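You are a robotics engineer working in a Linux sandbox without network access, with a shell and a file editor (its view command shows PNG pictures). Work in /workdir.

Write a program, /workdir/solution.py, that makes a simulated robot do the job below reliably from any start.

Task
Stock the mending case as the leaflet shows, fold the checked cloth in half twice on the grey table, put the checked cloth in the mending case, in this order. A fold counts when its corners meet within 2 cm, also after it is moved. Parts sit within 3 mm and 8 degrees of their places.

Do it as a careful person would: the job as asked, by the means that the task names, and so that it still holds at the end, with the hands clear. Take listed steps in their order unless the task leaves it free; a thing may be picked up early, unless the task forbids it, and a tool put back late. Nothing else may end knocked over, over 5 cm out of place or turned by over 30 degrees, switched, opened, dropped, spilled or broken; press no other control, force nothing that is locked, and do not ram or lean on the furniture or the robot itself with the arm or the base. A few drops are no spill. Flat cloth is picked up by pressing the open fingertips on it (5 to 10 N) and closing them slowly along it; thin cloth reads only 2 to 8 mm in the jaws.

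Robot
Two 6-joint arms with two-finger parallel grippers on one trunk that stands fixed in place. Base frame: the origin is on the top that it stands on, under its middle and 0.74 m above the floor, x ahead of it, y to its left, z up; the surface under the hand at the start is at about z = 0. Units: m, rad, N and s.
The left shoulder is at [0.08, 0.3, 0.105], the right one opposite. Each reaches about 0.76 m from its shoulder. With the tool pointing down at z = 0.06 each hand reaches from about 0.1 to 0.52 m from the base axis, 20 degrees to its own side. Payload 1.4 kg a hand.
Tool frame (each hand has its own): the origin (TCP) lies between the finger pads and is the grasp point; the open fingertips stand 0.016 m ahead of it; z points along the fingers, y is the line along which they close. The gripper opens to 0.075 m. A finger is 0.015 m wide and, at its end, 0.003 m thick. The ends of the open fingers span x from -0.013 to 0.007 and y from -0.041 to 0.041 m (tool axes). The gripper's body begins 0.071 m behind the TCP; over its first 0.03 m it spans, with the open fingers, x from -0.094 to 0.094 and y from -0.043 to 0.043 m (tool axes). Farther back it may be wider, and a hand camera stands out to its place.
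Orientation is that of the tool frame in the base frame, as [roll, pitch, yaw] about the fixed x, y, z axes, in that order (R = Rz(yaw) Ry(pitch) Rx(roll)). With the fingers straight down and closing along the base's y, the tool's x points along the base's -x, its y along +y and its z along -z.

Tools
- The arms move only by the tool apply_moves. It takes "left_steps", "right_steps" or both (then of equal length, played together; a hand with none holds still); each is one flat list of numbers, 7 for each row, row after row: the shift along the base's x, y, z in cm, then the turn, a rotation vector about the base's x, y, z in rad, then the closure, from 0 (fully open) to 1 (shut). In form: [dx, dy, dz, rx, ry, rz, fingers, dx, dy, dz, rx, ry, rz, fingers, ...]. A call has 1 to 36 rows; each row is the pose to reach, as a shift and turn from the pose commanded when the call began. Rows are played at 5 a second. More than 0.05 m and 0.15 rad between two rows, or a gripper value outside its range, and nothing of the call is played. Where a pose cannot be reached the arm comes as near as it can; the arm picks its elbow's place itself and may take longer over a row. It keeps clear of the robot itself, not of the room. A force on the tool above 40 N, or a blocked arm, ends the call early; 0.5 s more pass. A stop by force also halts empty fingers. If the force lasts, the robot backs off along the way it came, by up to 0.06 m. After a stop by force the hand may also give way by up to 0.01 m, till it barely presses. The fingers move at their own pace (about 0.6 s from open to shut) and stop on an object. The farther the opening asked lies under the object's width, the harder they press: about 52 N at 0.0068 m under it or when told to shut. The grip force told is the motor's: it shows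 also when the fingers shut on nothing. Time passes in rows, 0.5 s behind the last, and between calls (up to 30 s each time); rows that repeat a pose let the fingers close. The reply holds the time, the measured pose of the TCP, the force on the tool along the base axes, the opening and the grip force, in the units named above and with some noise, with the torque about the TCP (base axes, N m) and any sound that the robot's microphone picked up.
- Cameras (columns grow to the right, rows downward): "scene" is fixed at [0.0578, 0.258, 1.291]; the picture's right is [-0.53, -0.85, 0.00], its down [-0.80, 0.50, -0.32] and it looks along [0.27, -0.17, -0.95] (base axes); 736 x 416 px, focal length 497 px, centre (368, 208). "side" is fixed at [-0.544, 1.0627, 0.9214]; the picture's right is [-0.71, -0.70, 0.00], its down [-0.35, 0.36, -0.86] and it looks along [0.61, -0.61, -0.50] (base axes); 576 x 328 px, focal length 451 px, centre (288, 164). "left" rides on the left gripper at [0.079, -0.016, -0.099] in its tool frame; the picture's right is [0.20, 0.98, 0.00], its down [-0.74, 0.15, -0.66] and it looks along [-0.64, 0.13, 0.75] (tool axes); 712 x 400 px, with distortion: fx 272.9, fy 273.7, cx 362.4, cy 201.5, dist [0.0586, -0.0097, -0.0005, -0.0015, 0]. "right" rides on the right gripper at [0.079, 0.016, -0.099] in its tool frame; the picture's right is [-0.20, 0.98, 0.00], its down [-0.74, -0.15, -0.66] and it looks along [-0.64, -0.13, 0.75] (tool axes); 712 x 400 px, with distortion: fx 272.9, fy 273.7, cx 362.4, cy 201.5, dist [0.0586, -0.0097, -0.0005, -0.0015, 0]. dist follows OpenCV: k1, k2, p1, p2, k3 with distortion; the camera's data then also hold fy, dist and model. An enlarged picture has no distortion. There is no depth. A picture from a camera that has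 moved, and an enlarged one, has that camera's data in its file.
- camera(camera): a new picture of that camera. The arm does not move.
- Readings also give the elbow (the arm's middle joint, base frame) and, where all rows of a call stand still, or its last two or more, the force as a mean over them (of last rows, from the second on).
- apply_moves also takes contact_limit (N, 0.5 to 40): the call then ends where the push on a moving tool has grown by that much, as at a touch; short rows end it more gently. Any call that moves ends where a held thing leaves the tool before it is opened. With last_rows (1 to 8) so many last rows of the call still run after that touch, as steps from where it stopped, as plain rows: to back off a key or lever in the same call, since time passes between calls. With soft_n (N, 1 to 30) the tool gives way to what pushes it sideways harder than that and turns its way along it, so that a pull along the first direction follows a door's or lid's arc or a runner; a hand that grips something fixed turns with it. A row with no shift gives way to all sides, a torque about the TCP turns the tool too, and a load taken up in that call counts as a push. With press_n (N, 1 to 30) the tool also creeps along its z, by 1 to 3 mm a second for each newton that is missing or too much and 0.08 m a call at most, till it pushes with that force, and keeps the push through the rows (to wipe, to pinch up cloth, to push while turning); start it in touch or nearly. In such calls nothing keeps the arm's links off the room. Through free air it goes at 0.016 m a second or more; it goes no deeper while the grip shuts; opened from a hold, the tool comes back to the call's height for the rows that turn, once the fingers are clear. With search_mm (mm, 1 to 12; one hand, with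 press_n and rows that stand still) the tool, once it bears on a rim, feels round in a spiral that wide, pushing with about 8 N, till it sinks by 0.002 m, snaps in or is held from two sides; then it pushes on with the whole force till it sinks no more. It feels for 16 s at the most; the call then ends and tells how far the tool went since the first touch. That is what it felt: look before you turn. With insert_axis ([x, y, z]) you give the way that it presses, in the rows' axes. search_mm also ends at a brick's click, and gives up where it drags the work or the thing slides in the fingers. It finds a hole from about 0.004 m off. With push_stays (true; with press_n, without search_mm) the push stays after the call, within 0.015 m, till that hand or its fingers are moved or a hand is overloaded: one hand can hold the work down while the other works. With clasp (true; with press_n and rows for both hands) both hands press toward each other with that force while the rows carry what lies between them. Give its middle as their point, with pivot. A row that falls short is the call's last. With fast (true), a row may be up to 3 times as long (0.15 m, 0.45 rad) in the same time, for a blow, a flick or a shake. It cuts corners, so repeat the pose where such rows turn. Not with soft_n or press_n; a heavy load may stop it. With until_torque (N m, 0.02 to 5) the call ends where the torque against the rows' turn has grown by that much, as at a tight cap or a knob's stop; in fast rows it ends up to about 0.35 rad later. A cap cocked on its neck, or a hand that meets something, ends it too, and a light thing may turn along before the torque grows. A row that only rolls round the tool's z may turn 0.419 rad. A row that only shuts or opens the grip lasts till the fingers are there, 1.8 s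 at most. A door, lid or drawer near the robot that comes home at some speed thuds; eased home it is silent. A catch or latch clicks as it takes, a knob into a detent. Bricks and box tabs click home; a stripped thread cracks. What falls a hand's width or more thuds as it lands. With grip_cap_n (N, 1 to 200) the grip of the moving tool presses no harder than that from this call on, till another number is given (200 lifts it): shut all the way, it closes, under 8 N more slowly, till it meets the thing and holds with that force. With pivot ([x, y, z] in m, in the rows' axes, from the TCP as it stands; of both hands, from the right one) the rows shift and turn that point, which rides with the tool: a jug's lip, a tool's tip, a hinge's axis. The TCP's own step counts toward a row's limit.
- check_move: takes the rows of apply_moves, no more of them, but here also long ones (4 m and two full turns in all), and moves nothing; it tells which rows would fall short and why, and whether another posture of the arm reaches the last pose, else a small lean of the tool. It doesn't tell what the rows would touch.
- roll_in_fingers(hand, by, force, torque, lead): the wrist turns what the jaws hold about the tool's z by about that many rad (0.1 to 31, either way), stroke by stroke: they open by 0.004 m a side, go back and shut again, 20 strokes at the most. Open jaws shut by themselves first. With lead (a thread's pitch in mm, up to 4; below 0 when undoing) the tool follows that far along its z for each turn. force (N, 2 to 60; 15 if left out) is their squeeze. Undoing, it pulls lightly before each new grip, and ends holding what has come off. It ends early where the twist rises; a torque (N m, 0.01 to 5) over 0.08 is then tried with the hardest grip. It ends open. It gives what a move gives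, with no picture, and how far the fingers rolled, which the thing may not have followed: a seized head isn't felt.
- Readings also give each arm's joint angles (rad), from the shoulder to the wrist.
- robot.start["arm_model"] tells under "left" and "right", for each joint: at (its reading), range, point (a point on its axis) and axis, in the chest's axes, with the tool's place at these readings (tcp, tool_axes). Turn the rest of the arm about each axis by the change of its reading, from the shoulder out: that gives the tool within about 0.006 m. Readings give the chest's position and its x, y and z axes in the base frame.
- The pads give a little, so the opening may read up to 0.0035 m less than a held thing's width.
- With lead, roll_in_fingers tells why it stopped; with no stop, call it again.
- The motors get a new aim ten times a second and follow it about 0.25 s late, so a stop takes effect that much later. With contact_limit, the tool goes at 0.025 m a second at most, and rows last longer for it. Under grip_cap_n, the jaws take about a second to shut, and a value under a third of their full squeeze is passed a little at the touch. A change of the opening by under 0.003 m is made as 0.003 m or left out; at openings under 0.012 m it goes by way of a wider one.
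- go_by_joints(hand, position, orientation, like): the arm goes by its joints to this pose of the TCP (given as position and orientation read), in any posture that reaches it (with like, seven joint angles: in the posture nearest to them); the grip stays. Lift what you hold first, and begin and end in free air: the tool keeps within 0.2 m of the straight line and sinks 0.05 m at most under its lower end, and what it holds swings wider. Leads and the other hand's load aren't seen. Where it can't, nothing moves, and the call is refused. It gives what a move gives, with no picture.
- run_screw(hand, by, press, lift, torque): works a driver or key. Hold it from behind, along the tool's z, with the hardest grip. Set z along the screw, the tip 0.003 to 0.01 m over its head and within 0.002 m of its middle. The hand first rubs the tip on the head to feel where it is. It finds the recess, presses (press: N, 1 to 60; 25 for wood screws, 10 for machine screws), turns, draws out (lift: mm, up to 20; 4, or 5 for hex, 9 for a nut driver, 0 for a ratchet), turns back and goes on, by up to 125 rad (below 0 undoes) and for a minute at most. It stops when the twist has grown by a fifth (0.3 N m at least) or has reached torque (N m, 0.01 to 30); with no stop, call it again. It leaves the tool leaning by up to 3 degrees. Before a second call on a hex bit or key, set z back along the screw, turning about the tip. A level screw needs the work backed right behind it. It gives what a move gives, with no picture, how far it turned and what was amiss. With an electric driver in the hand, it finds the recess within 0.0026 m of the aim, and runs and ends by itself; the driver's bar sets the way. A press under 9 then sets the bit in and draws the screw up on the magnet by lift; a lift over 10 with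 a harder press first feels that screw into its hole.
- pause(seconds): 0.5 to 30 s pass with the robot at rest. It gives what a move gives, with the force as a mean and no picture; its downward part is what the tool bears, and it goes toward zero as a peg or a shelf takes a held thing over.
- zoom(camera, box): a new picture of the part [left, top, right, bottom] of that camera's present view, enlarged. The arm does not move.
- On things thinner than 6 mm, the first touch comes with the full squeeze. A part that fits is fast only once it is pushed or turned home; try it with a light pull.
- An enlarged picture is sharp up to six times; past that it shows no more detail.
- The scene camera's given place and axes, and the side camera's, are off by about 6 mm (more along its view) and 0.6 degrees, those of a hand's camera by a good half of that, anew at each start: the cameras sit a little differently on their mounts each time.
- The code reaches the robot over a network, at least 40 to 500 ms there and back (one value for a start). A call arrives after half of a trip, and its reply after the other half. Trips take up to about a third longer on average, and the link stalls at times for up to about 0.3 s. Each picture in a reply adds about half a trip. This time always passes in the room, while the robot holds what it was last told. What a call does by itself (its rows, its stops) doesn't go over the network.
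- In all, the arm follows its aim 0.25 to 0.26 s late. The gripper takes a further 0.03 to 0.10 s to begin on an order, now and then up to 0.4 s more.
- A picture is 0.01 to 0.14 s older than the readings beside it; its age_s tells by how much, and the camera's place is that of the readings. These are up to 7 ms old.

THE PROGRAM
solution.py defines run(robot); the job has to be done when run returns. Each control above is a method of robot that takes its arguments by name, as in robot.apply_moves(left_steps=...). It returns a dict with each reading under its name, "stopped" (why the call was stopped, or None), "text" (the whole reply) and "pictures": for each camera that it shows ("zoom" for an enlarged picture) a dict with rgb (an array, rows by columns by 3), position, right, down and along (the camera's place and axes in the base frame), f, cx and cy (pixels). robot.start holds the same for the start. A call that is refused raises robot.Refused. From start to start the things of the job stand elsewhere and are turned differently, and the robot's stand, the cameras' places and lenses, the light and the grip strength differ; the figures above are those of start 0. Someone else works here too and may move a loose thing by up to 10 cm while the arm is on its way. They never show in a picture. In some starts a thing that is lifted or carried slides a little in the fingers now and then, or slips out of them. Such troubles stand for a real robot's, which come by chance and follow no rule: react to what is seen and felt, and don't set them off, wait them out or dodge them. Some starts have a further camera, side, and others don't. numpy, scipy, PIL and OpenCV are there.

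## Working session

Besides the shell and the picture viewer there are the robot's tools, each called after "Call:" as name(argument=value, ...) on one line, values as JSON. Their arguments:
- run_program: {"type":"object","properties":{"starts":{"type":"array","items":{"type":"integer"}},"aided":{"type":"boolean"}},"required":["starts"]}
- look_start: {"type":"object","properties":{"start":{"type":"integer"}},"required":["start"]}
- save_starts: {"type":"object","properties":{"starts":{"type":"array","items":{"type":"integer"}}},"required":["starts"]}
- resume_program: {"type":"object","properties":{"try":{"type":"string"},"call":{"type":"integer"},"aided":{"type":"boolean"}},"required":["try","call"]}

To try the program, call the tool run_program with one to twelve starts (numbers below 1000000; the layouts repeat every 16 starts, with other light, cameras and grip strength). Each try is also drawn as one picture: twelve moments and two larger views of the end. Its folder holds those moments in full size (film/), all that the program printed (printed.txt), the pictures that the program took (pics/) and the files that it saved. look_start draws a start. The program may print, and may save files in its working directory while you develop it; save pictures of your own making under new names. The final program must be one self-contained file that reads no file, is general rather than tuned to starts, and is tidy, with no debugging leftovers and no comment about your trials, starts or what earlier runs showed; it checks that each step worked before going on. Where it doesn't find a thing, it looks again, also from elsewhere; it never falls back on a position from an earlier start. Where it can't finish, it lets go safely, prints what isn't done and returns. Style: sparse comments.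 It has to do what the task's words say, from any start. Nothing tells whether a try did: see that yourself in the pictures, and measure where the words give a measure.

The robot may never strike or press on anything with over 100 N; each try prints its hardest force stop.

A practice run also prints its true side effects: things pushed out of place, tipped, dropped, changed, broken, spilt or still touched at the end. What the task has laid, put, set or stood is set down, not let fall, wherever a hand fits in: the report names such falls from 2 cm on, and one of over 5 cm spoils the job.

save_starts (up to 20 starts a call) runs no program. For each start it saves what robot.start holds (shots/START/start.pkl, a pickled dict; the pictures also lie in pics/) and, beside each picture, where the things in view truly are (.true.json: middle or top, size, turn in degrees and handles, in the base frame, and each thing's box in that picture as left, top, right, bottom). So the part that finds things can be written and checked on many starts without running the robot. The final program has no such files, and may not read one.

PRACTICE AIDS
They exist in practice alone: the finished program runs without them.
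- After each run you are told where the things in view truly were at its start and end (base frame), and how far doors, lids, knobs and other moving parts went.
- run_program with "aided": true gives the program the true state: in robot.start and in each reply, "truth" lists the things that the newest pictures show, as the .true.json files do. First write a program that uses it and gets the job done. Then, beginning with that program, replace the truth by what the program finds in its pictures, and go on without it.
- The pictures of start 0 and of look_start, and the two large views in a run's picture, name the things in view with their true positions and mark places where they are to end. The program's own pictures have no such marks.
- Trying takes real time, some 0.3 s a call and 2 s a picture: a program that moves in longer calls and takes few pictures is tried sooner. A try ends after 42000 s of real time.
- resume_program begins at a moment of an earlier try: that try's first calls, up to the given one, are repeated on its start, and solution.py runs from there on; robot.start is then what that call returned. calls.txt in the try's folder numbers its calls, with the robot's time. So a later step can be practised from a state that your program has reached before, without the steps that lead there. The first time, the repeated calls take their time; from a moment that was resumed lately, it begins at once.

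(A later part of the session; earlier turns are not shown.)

```bash
cd /workdir && cat f13.py; cat src/dev_hooks.py | sed -n 1,108p; sed -n 283,293p src/7_cloth.py
```

```text
"""f13.py REGEX [v]: corner offsets after fold 2 and at the end, and the best common shift"""
import sys,os,re,numpy as np
R=[];N=[]
def last(t):
    m=re.findall(r'@\S+ 3:(\S+) 2:(\S+) 1:(\S+) \| max (\d+)',re.findall(r'cloth .*max.*',t)[-1])
    if not m or not m[-1][0]: return None
    d=np.array([[0,0,0]]+[[float(x) for x in w.split(',')] for w in m[-1][:3]]); return d-d[2:].mean(0)
M=lambda d:np.linalg.norm(d[...,:,None,:]-d[...,None,:,:],axis=-1).max((-1,-2))
for r in sorted(os.listdir('runs')):
    if not re.match(sys.argv[1],r) or not os.path.exists(f'runs/{r}/log.txt'): continue
    t=open(f'runs/{r}/log.txt').read()
    if 'STATE fold2' not in t: print(r,'no fold'); continue
    a=last(t[:t.index('STATE fold2')]); b=last(t) if 'overhang' in t else None
    if a is None or M(a)>33: print(r,'gross'); continue
    R.append([a,a*np.nan if b is None else b[:,[1,0,2]]*[-1,1,1]]); N.append(r)
R=np.array(R); np.set_printoptions(precision=1,suppress=True)
if len(sys.argv)>2:
  for n,r in zip(N,R): print(n.replace('_start','/'),*[' '.join(','.join('%d'%x for x in c) for c in d[:3].round())+' M%d |'%M(d) for d in r if not np.isnan(d).any()])
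for k in (0,1):
    A=R[~np.isnan(R[:,k,0,0]),k]
    if len(A): print(len(A),'mean',*A.mean(0)[:3],'sd',*A.std(0)[:3],'M',*np.sort(M(A)).astype(int))
def loss(s):
    B=R.copy(); B[:,:,:2,:2]+=s; m=np.nanmax(M(B),1); return (1/(1+np.exp((20-m)/1.5))).mean()
S=[(x,y) for x in range(-8,9) for y in range(-8,9)]; s=min(S,key=loss); print('soft fail %.2f, with shift'%loss((0,0)),s,'%.2f'%loss(s))


import pickle, time, sys, traceback
np.set_printoptions(precision=4, suppress=True, linewidth=250)
D = dict(n=0, clock=0, truth=[], log=None, views=None, nv=0, all={})
def dev(*a, level=1):
    if D['log'] is None: D['log'] = open('log.txt', 'w')
    def f(x):
        if isinstance(x, (np.ndarray, float, np.floating)): return np.round(np.asarray(x, float), 1 if np.nanmax(np.abs(x), initial=0) > 3.2 else 4)
        return x
    if level <= 2: print(f"{D['n']} {D['clock']:.0f}s", ' ' * (level - 1) * 3, *map(f, a), file=D['log'], flush=True)
def keep(view, camera):
    if D['views'] is None: D['views'] = open('views.pkl', 'wb')
    rig = camera.rig; arm = getattr(rig, camera.name) if camera.name != 'scene' else None
    who = [f.name for f in traceback.extract_stack()[-7:-2] if f.name not in ('look', 'take')]
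    view.number = D['nv']; D['nv'] += 1
    pickle.dump(dict(n=D['n'], camera=camera.name, focal=view.focal, centre=view.centre, frame=view.frame, cast=view.cast, screens=view.screens, truth=D['truth'], who=who,
                     case=rig.room.case, table=rig.room.table, leaflet=rig.room.leaflet, tool=arm and arm.tool, mount=arm and arm.mount, gap=arm and arm.gap, read=arm and arm.read_joints(),
                     held=arm and arm.held and (arm.held.name, arm.held.foot, arm.held.axis), parts=[(p.name, p.foot, p.axis, p.known) for p in rig.room.parts]), D['views']); D['views'].flush()
    dev('view', view.number, camera.name, who[-1], level=2)
def note_call(rig, control, arguments, reply):
    D['n'] += 1; D['clock'] = reply.get('clock', D['clock'])
    if control in ('zoom', 'camera'): D['truth'] = reply.get('truth', []); rig.room.case is not None and true_corners(rig)
    if control == 'apply_moves':
        extra = [l for l in reply['text'].split('\n') if not l.startswith(('left_', 'right_', 'clock', 'chest', 'truth')) and 'joints allow' not in l]
        opts = {k: v for k, v in arguments.items() if 'steps' not in k}
        for h in ('left', 'right'):
            if h + '_steps' in arguments:
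                dev('move', h[0], len(arguments[h + '_steps']) // 7, opts or '', place(getattr(rig, h).tool) * 1000, 'F', reply[h + '_contact_force'], 'gap', reply[h + '_finger_gap'], reply[h + '_finger_force'], *extra, level=1 if extra and not opts else 2)
def save_state(obj, rig, tag):
    robot, rig.robot = rig.robot, None
    def plain(o, memo={}):
        return o
    class P(pickle.Pickler):
        def persistent_id(self, o):
            return o.__name__ if isinstance(o, type) and globals().get(o.__name__) is o and o.__module__ == Rig.__module__ else None
    with open(f'state_{tag}.pkl', 'wb') as f: P(f).dump(obj)
    rig.robot = robot; dev('STATE', tag)
def load_state(data):
    import io
    class U(pickle.Unpickler):
        def persistent_load(self, name): return globals()[name]
    return U(io.BytesIO(data)).load()
def resume(robot):
    robot.start = {**robot.start, **robot.pause(seconds=.5)} if 'left_position' not in robot.start else robot.start
    st = min(map(load_state, globals().get('STATES') or [STATE]), key=lambda s: sum(norm(np.array(getattr(s, 'rig', s).reading[k]) - robot.start[k]) for k in ('left_position', 'right_position')) + .01 * abs(getattr(s, 'rig', s).reading['clock'] - robot.start['clock'])); rig = getattr(st, 'rig', st); rig.robot = robot; rig.call('pause', seconds=.5)
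    for a in rig.arms:
        a.opening = a.gap if a.read('finger_force') < 3 else 0
        if norm(place(a.aim) - place(a.read_pose)) > .012: a.retake_aim()
    return st, rig
def dev_cloth(tag):
    for c in D['truth']:
        if c['name'] == 'checked cloth':
            C = np.array(c['own_corners']) * 1000; d = np.sort(norm(C[:, None] - C)[np.triu_indices(4, 1)]); d = d[d < 120]
            show = lambda v: ','.join(str(int(round(x))) for x in v)
            if len(d) == 2:
                text = ' '.join(f'{i}{j}:{show(C[j, :2] - C[i, :2])} z{show(C[[i, j], 2])}' for i in range(4) for j in range(i + 1, 4) if norm(C[i] - C[j]) < 120)
            elif len(d) == 6: text = f'@{show(C[:, :2].mean(0))} ' + ' '.join(f'{i}:{show(C[i] - C[0])}' for i in (3, 2, 1))
            else: text = ' '.join(map(show, C))
            dev('cloth', tag, '|', text, '| max', int(d.max(initial=0)), c['top_z'], c['lies_open'])
def true_corners(rig):
    for c in D['truth']:
        if c['name'] == 'mending case' and 'top' in c: D['tcase'] = np.array([c['top'][0] - .18, c['top'][1], 0])
    for c in D['truth']:
        if c['name'] == 'checked cloth' and 'tcase' in D: return apply(rig.room.case, np.array(c['own_corners']) - D['tcase'])
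def dev_corner(arm, corner):
    C = true_corners(arm.rig)
    if corner is None: dev('corner', arm.side, None)
    elif C is not None:
        e = (C - corner) * 1000; dev('corner', arm.side[0], traceback.extract_stack()[-3].name, *[f'{i}:{x[0]:.0f},{x[1]:.0f},{x[2]:.0f}' for i, x in enumerate(e) if norm(x) < 45])
def dev_held(arms):
    C = true_corners(arms[0].rig)
    if C is not None: dev('held', *[f'{a.side[0]}{i}:{x[0]:.0f},{x[1]:.0f},{x[2]:.0f}' for a in arms for i, x in enumerate(apply(inverse(a.tool), C) * 1000) if norm(x) < 70], 'gaps', *[a.gap * 1000 for a in arms])
def dev_now(rig, tag):
    if T.get('now'): rig.call('camera', camera='scene'); C = true_corners(rig); dev('now', tag, *[f'{x[0]:.0f},{x[1]:.0f},{x[2]:.0f}' for x in C * 1000], '|', *[f'{x[0]:.0f},{x[1]:.0f},{x[2]:.0f}' for a in rig.arms for x in [tip(a.tool) * 1000]])
def dev_room(arm, tools):
    if not T.get('room'): return
    j = backward(arm.root, np.array(tools)); hand = np.vstack([finger_balls(arm.gap), HAND_BALLS * arm.mirror]); sets = (*LINK_BALLS, hand)
    pts = np.concatenate([apply(f, b[:, :3]) for f, b in zip(links(arm.root, j), sets)], 1)
    d = arm.room.distance(pts) - np.vstack(sets)[:, 3]; own = self_clearance(arm.side, j, hand).min(); m = np.minimum(j - LOWER, UPPER - j).min()
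    if d.min() < .012 or own < .012 or m < .02: dev('TIGHT', arm.side[0], [f.name for f in traceback.extract_stack()[-6:-2]], round(d.min() * 1000), pts.reshape(-1, 3)[d.argmin()].round(2), 'own', round(own * 1000), 'range', round(m, 2))
def virtual_parts(rig):
    rig.room.parts = [Part(n, apply(rig.room.case, [*SEATS[n][:2], SEATS[n][3]])) for n in ORDER]
def dev_look(arms):
    if T.get('look'): [arm.look() for arm in arms]
def dev_drop(st):
    arm = st.arm; name = arm.held.name
    if name not in T.get('drop', {}): return
    share = T['drop'].pop(name); x, y, top, bottom = SEATS[name]
    def follow(tools, *a, **k):
        del arm.follow; arm.follow(tools[:max(1, int(share * len(tools)))])
    arm.follow = follow
    try: arm.go_to_any(shifted(st.standing_poses(st.seat(name))[0], (top - bottom + .016) * Z))
    except Trouble: arm.__dict__.pop('follow', 0)
    if T.get('tilt'):
        for lean in (.7, .5, .3):
            t = shifted(arm.goal @ pose(0 * Z, rot(-lean * Y)), .005 * Z)
            if arm.clearance([t], held=arm.held)[0] > .003: arm.glide(t); break
    arm.follow([arm.goal] * 4, [arm.held.shape.width + .02] * 4); arm.opening = 0
    dev('DROP', arm.held.moved(arm.tool)); arm.opening = arm.gap; raise Trouble('dropped')
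Arm.halted = False
def dev_step(fold):
    fold.rig.look(fold.corners[fold.rig.right] + grid([-.06, .19], [-.05, .2], [0])); [arm.look() for arm in fold.arms]
def dev_top(rig, outline, corner, score, margins):
    C = true_corners(rig); f = lambda v: ','.join('%d' % round(x * 1000) for x in v)
    if C is None: return dev('G s%.2f' % score, 'm', f(margins))
    R = (C - C[1:3].mean(0)) @ outline[:3, :3]
    dev('G', f'0:{f(R[0])} 3:{f(R[3])}', 'M%.0f' % (norm(C[:, None] - C).max() * 1000), 's%.2f' % score, 'e' + f(((corner - C[0]) @ outline[:3, :3])[:2]), 'm' + f(margins))
        dev_now(self.rig, 'flat')  #D
        self.leave()
        return Sheet(pose(np.mean([*self.corners.values()], 0) - CLOTH / 4 * X), [CLOTH / 2, CLOTH])


class SecondFold(Fold):
    """The far end is turned over onto the near one. The right hand has the corners, the left one the first fold."""
    LAYERS, INSETS, DEPTHS, SPLAYS, STRETCH = 2, (.028, .032), (.03, .0285), (.6, .55), .005
    LEAD, PUSH = .005, 2
    TILT, LANDING = .35, -.021
```

```bash
cd /workdir && ./lg 177_start504 | awk '/STATE ready2/,/STATE fold2/' | cut -c1-230
```

```text
635 1047s STATE ready2
646 1067s corner l see_corners
647 1067s corner r see_corners 0:3,-1,1 3:-10,2,5
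647 1067s NOTE width 155.8
651 1076s now pressed 454,10,1 121,-2,1 115,3,1 440,8,3 | 430,152,2 437,38,1
653 1078s now loaded 454,10,1 121,-2,1 115,3,1 440,8,3 | 427,151,2 435,39,1
655 1083s now shut 429,17,10 126,1,1 120,6,2 428,16,22 | 411,148,3 417,42,1
656 1086s GAP 3.0 2.5
658 1088s NOTE behind 0.0
659 1088s now checked 413,18,26 127,0,1 121,5,2 412,17,38 | 401,146,23 407,42,19
661 1091s now lift 404,18,78 127,0,1 121,5,2 404,17,91 | 391,146,76 399,42,72
665 1100s now low 367,39,56 271,10,1 264,14,2 362,39,69 | 365,167,53 365,61,48
667 1100s corner r see_corners 1:8,6,1 2:1,10,2
667 1100s held r0:17,-4,1 r3:11,-4,-12 gaps 3.0 2.5
672 1110s corner r see_corners 1:6,5,1 2:0,10,2
672 1110s NOTE roll -54.7 -0.333
673 1110s now pull 319,22,31 270,10,1 264,15,2 314,22,44 | 308,150,26 315,44,23
677 1118s corner r see_corners 1:6,4,1 2:0,9,2
677 1118s NOTE roll -41.6 7.0
678 1118s now pull 299,22,31 263,11,1 257,15,2 293,22,44 | 290,150,27 295,44,23
682 1126s corner r see_corners 0:24,17,32 1:8,4,1 2:2,9,2
682 1126s NOTE roll -23.1 1.4139
683 1126s now pull 279,24,32 263,11,1 257,15,2 274,24,45 | 271,150,27 276,45,24
686 1134s now down 279,26,25 261,10,1 255,14,1 274,26,38 | 269,151,16 276,47,17
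691 1137s now wide 279,25,41 261,10,1 255,13,1 261,17,41 | 267,153,16 275,45,16
693 1140s now open 244,17,17 261,10,1 255,13,1 231,15,5 | 242,153,54 248,39,46
701 1153s now open 251,13,8 274,13,1 268,15,1 242,15,6 | 265,157,52 273,47,46
709 1157s corner r see_corners 0:11,2,8 1:34,1,1 2:28,3,1 3:2,4,6
718 1177s now open 253,21,9 278,21,1 272,23,1 246,24,6 | 260,36,47 497,-232,149
723 1184s cloth sheet [335. 109.] 0.03 [182. 174.] 0.90 | @268,16 3:-7,3,-3 2:19,1,-8 1:25,-1,-8 | max 32 0.025 0.27
723 1184s STATE fold2
```

```bash
cd /workdir && cat > f18.py <<'EOF'
"""f18.py REGEX: stage table for fold 2"""
import sys,os,re,numpy as np,pickle
M=lambda d:np.linalg.norm(d[:,None]-d[None],axis=-1).max()
def last(t):
    m=re.findall(r'@\S+ 3:(\S+) 2:(\S+) 1:(\S+) \| max (\d+)',re.findall(r'cloth .*max.*',t)[-1])
    if not m: return None
    d=np.array([[0,0,0]]+[[float(x) for x in w.split(',')] for w in m[-1][:3]]); return d-d[2:].mean(0)
def load(rx):
  out=[]
  for r in sorted(os.listdir('runs')):
    if not re.match(rx,r) or not os.path.exists(f'runs/{r}/log.txt'): continue
    t=open(f'runs/{r}/log.txt').read()
    if 'STATE fold2' not in t or 'STATE ready2' not in t: continue
    s=t[t.rindex('STATE ready2'):t.index('STATE fold2')]
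    N={}
    for tag,a,b in re.findall(r'now (\w+) (.*) \| (.*)',s):
        N.setdefault(tag,[]).append(np.array([[float(x) for x in w.split(',')] for w in (a+' '+b).split()]))
    if 'down' not in N or len(N['open'])<3: continue
    out.append(dict(name=r.replace('_start','/'),N=N,gap=re.findall(r'GAP (\S+) (\S+)',s),fold=last(s),end=last(t) if 'overhang' in t else None,text=s,all=t))
  return out
if __name__=='__main__':
  f=lambda v:','.join('%d'%round(x) for x in v)
  rows=[]
  for d in load(sys.argv[1]):
    N=d['N']; p=N['pressed'][-1]; dn=N['down'][-1]; mid=lambda a:a[1:3].mean(0); o=N['open'][-3:]; e=d['end']
    rows.append((M(d['fold']),f"{d['name']:8s} 3-0:{f((p[3]-p[0])[:2]):7s} c0-t:{f((p[0]-p[5])[:2]):7s} g{d['gap'][-1][1]} n{len(d['gap'])} h0:{f(dn[0]-dn[5]):10s} h3:{f(dn[3]-dn[5]):10s} L:{f(dn[5]-mid(dn)):9s} l{dn[4][0]-dn[5][0]:3.0f} o:{f(o[0][0]-mid(o[0])):11s}{f(o[0][3]-mid(o[0])):11s} F:{f(d['fold'][0]):10s} {f(d['fold'][1]):10s} M{M(d['fold']):.0f} "+(f"{M(e):.0f}" if e is not None else '')))
  for _,r in sorted(rows): print(r)
EOF
python3 f18.py '17[4-7]_'
```

```text
177/507  3-0:-13,6   c0-t:11,-31  g2.3 n1 h0:-3,-10,8   h3:-13,-29,14 L:22,40,16  l -5 o:4,9,16     -4,-1,10    F:0,2,10     -5,-2,6    M11 16
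175/411  3-0:-13,4   c0-t:13,-30  g1.9 n1 h0:7,-14,11   h3:-4,-28,18  L:13,36,13  l -3 o:6,2,13     -2,-4,13    F:2,-2,10    -1,-4,9    M12 14
175/326  3-0:-14,0   c0-t:15,-29  g3.0 n1 h0:-2,-19,12  h3:-6,-27,14  L:18,36,16  l -8 o:4,10,12    -2,0,9      F:3,6,9      -1,-2,7    M12 13
175/486  3-0:-15,-1  c0-t:12,-29  g2.7 n1 h0:-3,-8,11   h3:-4,-27,20  L:16,32,14  l -7 o:4,6,13     -4,-4,12    F:0,-2,10    -4,-6,9    M13 16
177/500  3-0:-14,-2  c0-t:11,-32  g2.7 n1 h0:-3,-21,11  h3:-7,-31,17  L:19,38,14  l -6 o:6,4,14     0,0,15      F:2,-2,12    0,-3,10    M13 15
176/408  3-0:-11,4   c0-t:13,-30  g2.6 n1 h0:-1,-10,8   h3:-6,-24,20  L:17,39,14  l -3 o:6,12,12    -6,6,14     F:3,2,12     -6,3,8     M13 15
176/415  3-0:-13,-4  c0-t:17,-25  g2.1 n1 h0:-2,-10,6   h3:-7,-22,18  L:25,32,14  l -1 o:4,11,12    -5,1,9      F:0,2,12     -5,0,8     M13 12
174/15   3-0:-13,0   c0-t:18,-24  g2.8 n1 h0:-4,-15,13  h3:-5,-20,14  L:20,32,12  l -6 o:4,9,20     -7,1,6      F:1,6,11     -8,-3,6    M14 15
175/451  3-0:-11,-1  c0-t:13,-29  g2.2 n1 h0:-4,-11,7   h3:-7,-25,19  L:19,38,14  l -3 o:2,10,14    -11,1,12    F:2,-2,10    -11,-1,6   M14 20
176/466  3-0:-2,-3   c0-t:8,-27   g2.8 n2 h0:-3,-30,12  h3:-5,-33,13  L:20,36,12  l -1 o:8,0,14     6,-2,14     F:4,-3,12    4,-3,10    M14 13
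174/324  3-0:-14,-3  c0-t:11,-37  g2.6 n1 h0:-1,-26,9   h3:-6,-35,14  L:18,42,14  l -6 o:10,6,12    4,-2,12     F:6,2,10     4,-4,10    M14 18
176/430  3-0:-15,-3  c0-t:16,-25  g3.2 n1 h0:6,-23,2    h3:0,-23,17   L:17,30,15  l-10 o:7,1,25     -5,0,17     F:-4,-6,10   -6,-4,8    M15 16
176/443  3-0:-16,-3  c0-t:14,-29  g2.9 n1 h0:5,-20,7    h3:-3,-30,15  L:15,34,14  l -7 o:8,4,13     0,-2,14     F:2,-2,12    -2,-4,10   M15 15
177/407  3-0:-14,1   c0-t:14,-29  g2.0 n1 h0:0,-20,14   h3:-8,-26,19  L:24,32,16  l -2 o:5,0,14     -6,-2,10    F:3,-6,12    -5,-4,7    M16 17
175/408  3-0:-13,1   c0-t:15,-30  g2.6 n1 h0:-3,-12,10  h3:-2,-24,19  L:18,34,12  l -4 o:10,10,14   2,7,18      F:8,2,12     2,4,12     M16 16
176/494  3-0:-13,6   c0-t:17,-27  g2.7 n1 h0:-4,-7,10   h3:-7,-19,22  L:24,35,14  l -3 o:4,14,11    -8,6,10     F:2,7,11     -8,6,8     M16 18
176/437  3-0:-13,0   c0-t:15,-29  g2.9 n1 h0:-3,-18,11  h3:-8,-15,21  L:20,33,14  l -9 o:6,8,19     -8,-2,8     F:-4,6,12    -8,-1,6    M16 12
177/505  3-0:-10,-3  c0-t:13,-28  g2.8 n1 h0:-1,-11,8   h3:-7,-28,21  L:18,38,14  l -1 o:2,12,12    -4,4,18     F:-2,5,12    -6,0,14    M17 16
175/409  3-0:-5,-6   c0-t:15,-28  g3.2 n1 h0:2,-22,8    h3:6,-27,14   L:17,32,15  l  2 o:2,6,11     -6,-2,12    F:-6,8,8     -6,-5,7    M17 16
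175/430  3-0:-12,3   c0-t:13,-27  g3.2 n1 h0:-4,-14,12  h3:-4,-21,11  L:20,36,14  l -5 o:8,16,12    6,8,10      F:8,10,10    6,8,8      M17 23
176/453  3-0:-13,0   c0-t:16,-29  g2.7 n1 h0:-1,-18,11  h3:-6,-23,21  L:20,35,15  l -4 o:2,8,14     -11,2,7     F:-2,1,11    -12,4,6    M17 19
176/490  3-0:-15,-2  c0-t:13,-30  g3.1 n1 h0:-2,-21,9   h3:-5,-30,13  L:19,34,14  l -1 o:1,14,16    -8,0,18     F:-4,15,8    -10,-2,12  M19 17
174/420  3-0:-12,-5  c0-t:12,-31  g2.7 n1 h0:-1,-22,13  h3:3,-35,18   L:16,38,14  l -8 o:-3,5,14    -12,-5,12   F:-6,-4,8    -11,-8,8   M20 18
175/417  3-0:-14,-1  c0-t:16,-32  g2.9 n1 h0:-3,-16,13  h3:-3,-29,17  L:16,32,10  l  0 o:6,1,19     -7,4,27     F:0,-6,8     -16,-2,6   M20 18
175/462  3-0:-15,-1  c0-t:13,-27  g3.0 n1 h0:11,-22,8   h3:9,-25,13   L:18,34,14  l -5 o:0,4,19     -4,4,17     F:-12,0,12   -6,0,9     M21 18
177/503  3-0:-10,-5  c0-t:10,-26  g2.7 n2 h0:10,-19,14  h3:3,-25,-2   L:15,36,10  l -3 o:8,6,18     14,8,12     F:5,2,14     14,8,10    M21 20
177/508  3-0:2,-9    c0-t:7,-27   g2.9 n2 h0:-1,-23,22  h3:-4,-35,25  L:14,34,12  l-14 o:7,-12,9    -1,-18,6    F:8,-16,6    1,-17,2    M22 21
177/502  3-0:-17,-6  c0-t:14,-29  g3.1 n1 h0:12,-16,12  h3:-8,-11,0   L:14,28,13  l -5 o:8,8,23     2,-2,4      F:0,6,13     4,-12,0    M22 22
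175/468  3-0:-14,1   c0-t:12,-30  g2.4 n1 h0:1,-20,2    h3:-6,-24,18  L:21,34,14  l  2 o:16,6,11    -8,-2,9     F:15,2,11    -8,-2,10   M23 21
177/501  3-0:-12,-3  c0-t:13,-27  g2.6 n1 h0:-5,-8,11   h3:-9,-16,25  L:21,30,12  l -6 o:-8,17,14   -20,1,12    F:-13,0,6    -20,-2,4   M23 19
176/322  3-0:-11,-16 c0-t:10,-26  g2.7 n2 h0:6,-29,25   h3:-3,-27,20  L:18,36,12  l -6 o:10,-13,17  -2,-10,11   F:8,-16,12   0,-16,4    M25 29
176/429  3-0:-14,3   c0-t:12,-31  g2.6 n1 h0:15,-15,-1  h3:13,-18,-3  L:22,36,12  l -2 o:28,10,16   -2,15,24    F:18,2,9     -10,4,13   M28 20
177/506  3-0:-12,0   c0-t:16,-28  g3.3 n1 h0:8,-21,8    h3:9,-25,7    L:15,42,14  l-11 o:6,18,18    -22,2,8     F:-6,17,12   -24,-3,0   M29 26
177/504  3-0:-14,-2  c0-t:17,-28  g2.5 n1 h0:3,-21,8    h3:-2,-21,21  L:18,35,16  l -7 o:-14,6,16   -27,4,4     F:-22,0,8    -29,3,5    M33 33
177/509  3-0:-12,-2  c0-t:15,-28  g2.7 n1 h0:7,-22,2    h3:9,-20,7    L:14,39,14  l -2 o:15,12,12   5,8,27      F:11,9,8     -24,2,10   M36 31
```

```bash
cd /workdir && cat vv.py; cat devlib.py | head -40; awk '/STATE ready2/,/STATE fold2/' runs/177_start504/log.txt | grep -E "view|now" | cut -c1-60
```

```text
"""vv.py RUN:n,n RUN:n ... -> v/a.png"""
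import sys
from devlib import *
ims=[]
for a in sys.argv[1:]:
    run,ns=a.split(':'); V=runviews(run.replace('/','_start'))
    for n in map(int,ns.split(',')):
        v=min(V,key=lambda v:abs(v['n']-n-.1)); im=cv2.resize(cv2.imread(v['file']),(560,315)); cv2.putText(im,f"{run} {v['n']} {v['camera']}",(5,18),0,.55,(0,255,255),1); ims.append(im)
while len(ims)%3: ims.append(0*ims[0])
cv2.imwrite('v/a.png',np.vstack([np.hstack(ims[i:i+3]) for i in range(0,len(ims),3)]))
import glob,pickle,json,sys,time
from mont import mont
def dev(*a,level=1,**k):
    if level<=VERB: print(*[np.round(x,4) if isinstance(x,(np.ndarray,float,np.floating)) else x for x in a])
VERB=1
for f in sorted(glob.glob('/workdir/src/[0-9]*.py')): exec(compile(open(f).read(),f,'exec'))
np.set_printoptions(precision=4,suppress=True,linewidth=200)
def picframe(p): return pose(p['position'],Rotation.from_matrix(np.array([p['right'],p['down'],p['along']]).T).as_matrix())
def shot(i,name='scene'):
    p=pickle.load(open(f'/workdir/shots/{i}/start.pkl','rb'))['pictures'][name]; rgb=p['rgb']
    if 'dist' in p:
        K=np.array([[p['f'],0,p['cx']-.5],[0,p['fy'],p['cy']-.5],[0,0,1]]); K2=K.copy(); K2[1,1]=p['f']; rgb=cv2.undistort(rgb,K,p['dist'],None,K2)
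    return View(rgb,p['f'],(p['cx'],p['cy']),picframe(p),tint(grey_of(rgb))-TABLE_TINT)
def truth(i):
    T={}
    for j in range(i%16,36,16):
      for f in glob.glob(f'/workdir/shots/{j}/pics/*.true.json'):
        for t in json.load(open(f))['things']: T[(t['name'],tuple(t.get('centre',t.get('top'))))]=t
    return list(T.values())
def bgr(v): return np.ascontiguousarray(v.rgb[...,::-1].astype(np.uint8))
def dots(im,uv,col=(0,255,0),r=0):
    for u,v in uv.reshape(-1,2):
        if 0<=u<im.shape[1]-1 and 0<=v<im.shape[0]-1: cv2.circle(im,(int(round(u)),int(round(v))),r,col,-1)
    return im
def truecase(i):
    tr=[t for t in truth(i) if t['name']=='mending case' and 'top' in t][0]['top']; return pose([tr[0]-.18,tr[1],0])
def trueparts(i):
    T=[t for t in json.load(open(f'/workdir/v/parts.json'))[str(i%16)].items()]
    return {k:np.array(v+[0.]) for k,v in T}
def fingers_in_camera(gap,mount=CAMERA):
    return [apply(inverse(mount),[[x,s*(gap/2+t),z] for x,z in FINGER for t in (0,finger_thickness(z))]) for s in (1,-1)]
def picview(f,cast=None,gap=.075):
    p=json.load(open(f[:-4]+'.json')); rgb=cv2.imread(f)[...,::-1]
    if 'dist' in p:
        K=np.array([[p['f'],0,p['cx']-.5],[0,p['fy'],p['cy']-.5],[0,0,1]]); K2=K.copy(); K2[1,1]=p['f']; rgb=cv2.undistort(rgb,K,np.array(p['dist']),None,K2)
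    return View(rgb,p['f'],(p['cx'],p['cy']),picframe(p),tint(grey_of(rgb))-TABLE_TINT if cast is None else cast,fingers_in_camera(gap) if gap is not None else ())

def runviews(run):
    """views of a run: list of dicts with .view loaded lazily"""
    d=glob.glob(f'/workdir/runs/{run}')[0]; out=[]
645 1067s     view 204 scene see_corners
646 1067s     view 205 left see_corners
647 1067s     view 206 right see_corners
651 1076s  now pressed 454,10,1 121,-2,1 115,3,1 440,8,3 | 4
653 1078s  now loaded 454,10,1 121,-2,1 115,3,1 440,8,3 | 42
655 1083s  now shut 429,17,10 126,1,1 120,6,2 428,16,22 | 41
658 1088s     view 207 right missed
659 1088s  now checked 413,18,26 127,0,1 121,5,2 412,17,38 |
661 1091s  now lift 404,18,78 127,0,1 121,5,2 404,17,91 | 39
665 1100s  now low 367,39,56 271,10,1 264,14,2 362,39,69 | 3
666 1100s     view 208 scene see_corners
667 1100s     view 209 right see_corners
671 1110s     view 210 scene see_corners
672 1110s     view 211 right see_corners
673 1110s  now pull 319,22,31 270,10,1 264,15,2 314,22,44 | 
676 1118s     view 212 scene see_corners
677 1118s     view 213 right see_corners
678 1118s  now pull 299,22,31 263,11,1 257,15,2 293,22,44 | 
681 1126s     view 214 scene see_corners
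682 1126s     view 215 right see_corners
683 1126s  now pull 279,24,32 263,11,1 257,15,2 274,24,45 | 
686 1134s  now down 279,26,25 261,10,1 255,14,1 274,26,38 | 
687 1134s     view 216 scene dev_step
688 1134s     view 217 left dev_step
689 1134s     view 218 right dev_step
691 1137s  now wide 279,25,41 261,10,1 255,13,1 261,17,41 | 
693 1140s  now open 244,17,17 261,10,1 255,13,1 231,15,5 | 2
694 1140s     view 219 scene dev_step
695 1140s     view 220 left dev_step
696 1140s     view 221 right dev_step
701 1153s  now open 251,13,8 274,13,1 268,15,1 242,15,6 | 26
702 1153s     view 222 scene dev_step
703 1153s     view 223 left dev_step
704 1153s     view 224 right dev_step
706 1157s     view 225 left leave
707 1157s     view 226 right leave
708 1157s     view 227 scene see_corners
709 1157s     view 228 right see_corners
718 1177s  now open 253,21,9 278,21,1 272,23,1 246,24,6 | 26
720 1180s     view 229 left leave
723 1184s     view 230 scene survey
```

```bash
cd /workdir && sed -n 40,60p devlib.py; cat > vw.py <<'EOF'
"""vw.py "who:camera:k ..." RUN ... -> v/a.png ; k-th view (after ready2) with that caller and camera"""
import sys,re
from devlib import *
rows=[]; spec=[s.split(':') for s in sys.argv[1].split()]; W=1800//len(spec); W=min(W,712); H=W*9//16
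for run in sys.argv[2:]:
    name=run.replace('/','_start'); V=runviews(name); log=open(f'runs/{name}/log.txt').read()
    n0=int((re.findall(r'(\d+) \d+s +STATE ready2',log) or [0])[-1]); ims=[]
    for who,cam,k,*box in spec:
        L=[v for v in V if v['n']>=n0 and who in v['who'] and v['camera'][0]==cam]
        if len(L)<=int(k) or not L: ims.append(np.zeros((H,W,3),np.uint8)); continue
        v=L[int(k)]; im=cv2.imread(v['file'])
        if box: x,y,s=map(float,box[0].split(',')); h,w=im.shape[:2]; im=im[int(y*h):int((y+s)*h),int(x*w):int((x+s)*w)]
        im=cv2.resize(im,(W,H),interpolation=cv2.INTER_AREA); cv2.putText(im,f"{run} {v['n']} {v['camera']}",(5,16),0,.5,(0,255,255),1); ims.append(im)
    rows.append(np.hstack(ims))
cv2.imwrite('v/a.png',np.vstack(rows))
EOF
python3 vw.py "dev_step:s:0 dev_step:l:0 dev_step:r:0 dev_step:s:1" 177/507 177/504 177/506 177/509 177/501
```

```text
    d=glob.glob(f'/workdir/runs/{run}')[0]; out=[]
    with open(d+'/views.pkl','rb') as f:
        while True:
            try: out.append(pickle.load(f))
            except EOFError: break
    fs=sorted(glob.glob(d+'/pics/*_zoom.png'),key=lambda f:int(f.split('/')[-1].split('_')[0]))
    if len(fs)!=len(out): print('pictures',len(fs),'views',len(out))
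    for m,f in zip(out[::-1],fs[::-1]): m['file']=f
    return out
def load(m): return View(cv2.imread(m['file'])[...,::-1],m['focal'],m['centre'],m['frame'],m['cast'],m['screens'])
def state(f):
    import io
    class U(pickle.Unpickler):
        def persistent_load(self, name): return globals()[name]
    return U(open('/workdir/runs/'+f,'rb')).load()
def keep(*a): pass
def note_call(*a): pass
def shot_rig(i):
    start=pickle.load(open(f'/workdir/shots/{i}/start.pkl','rb'))
    class R:
        class Refused(Exception): pass
```

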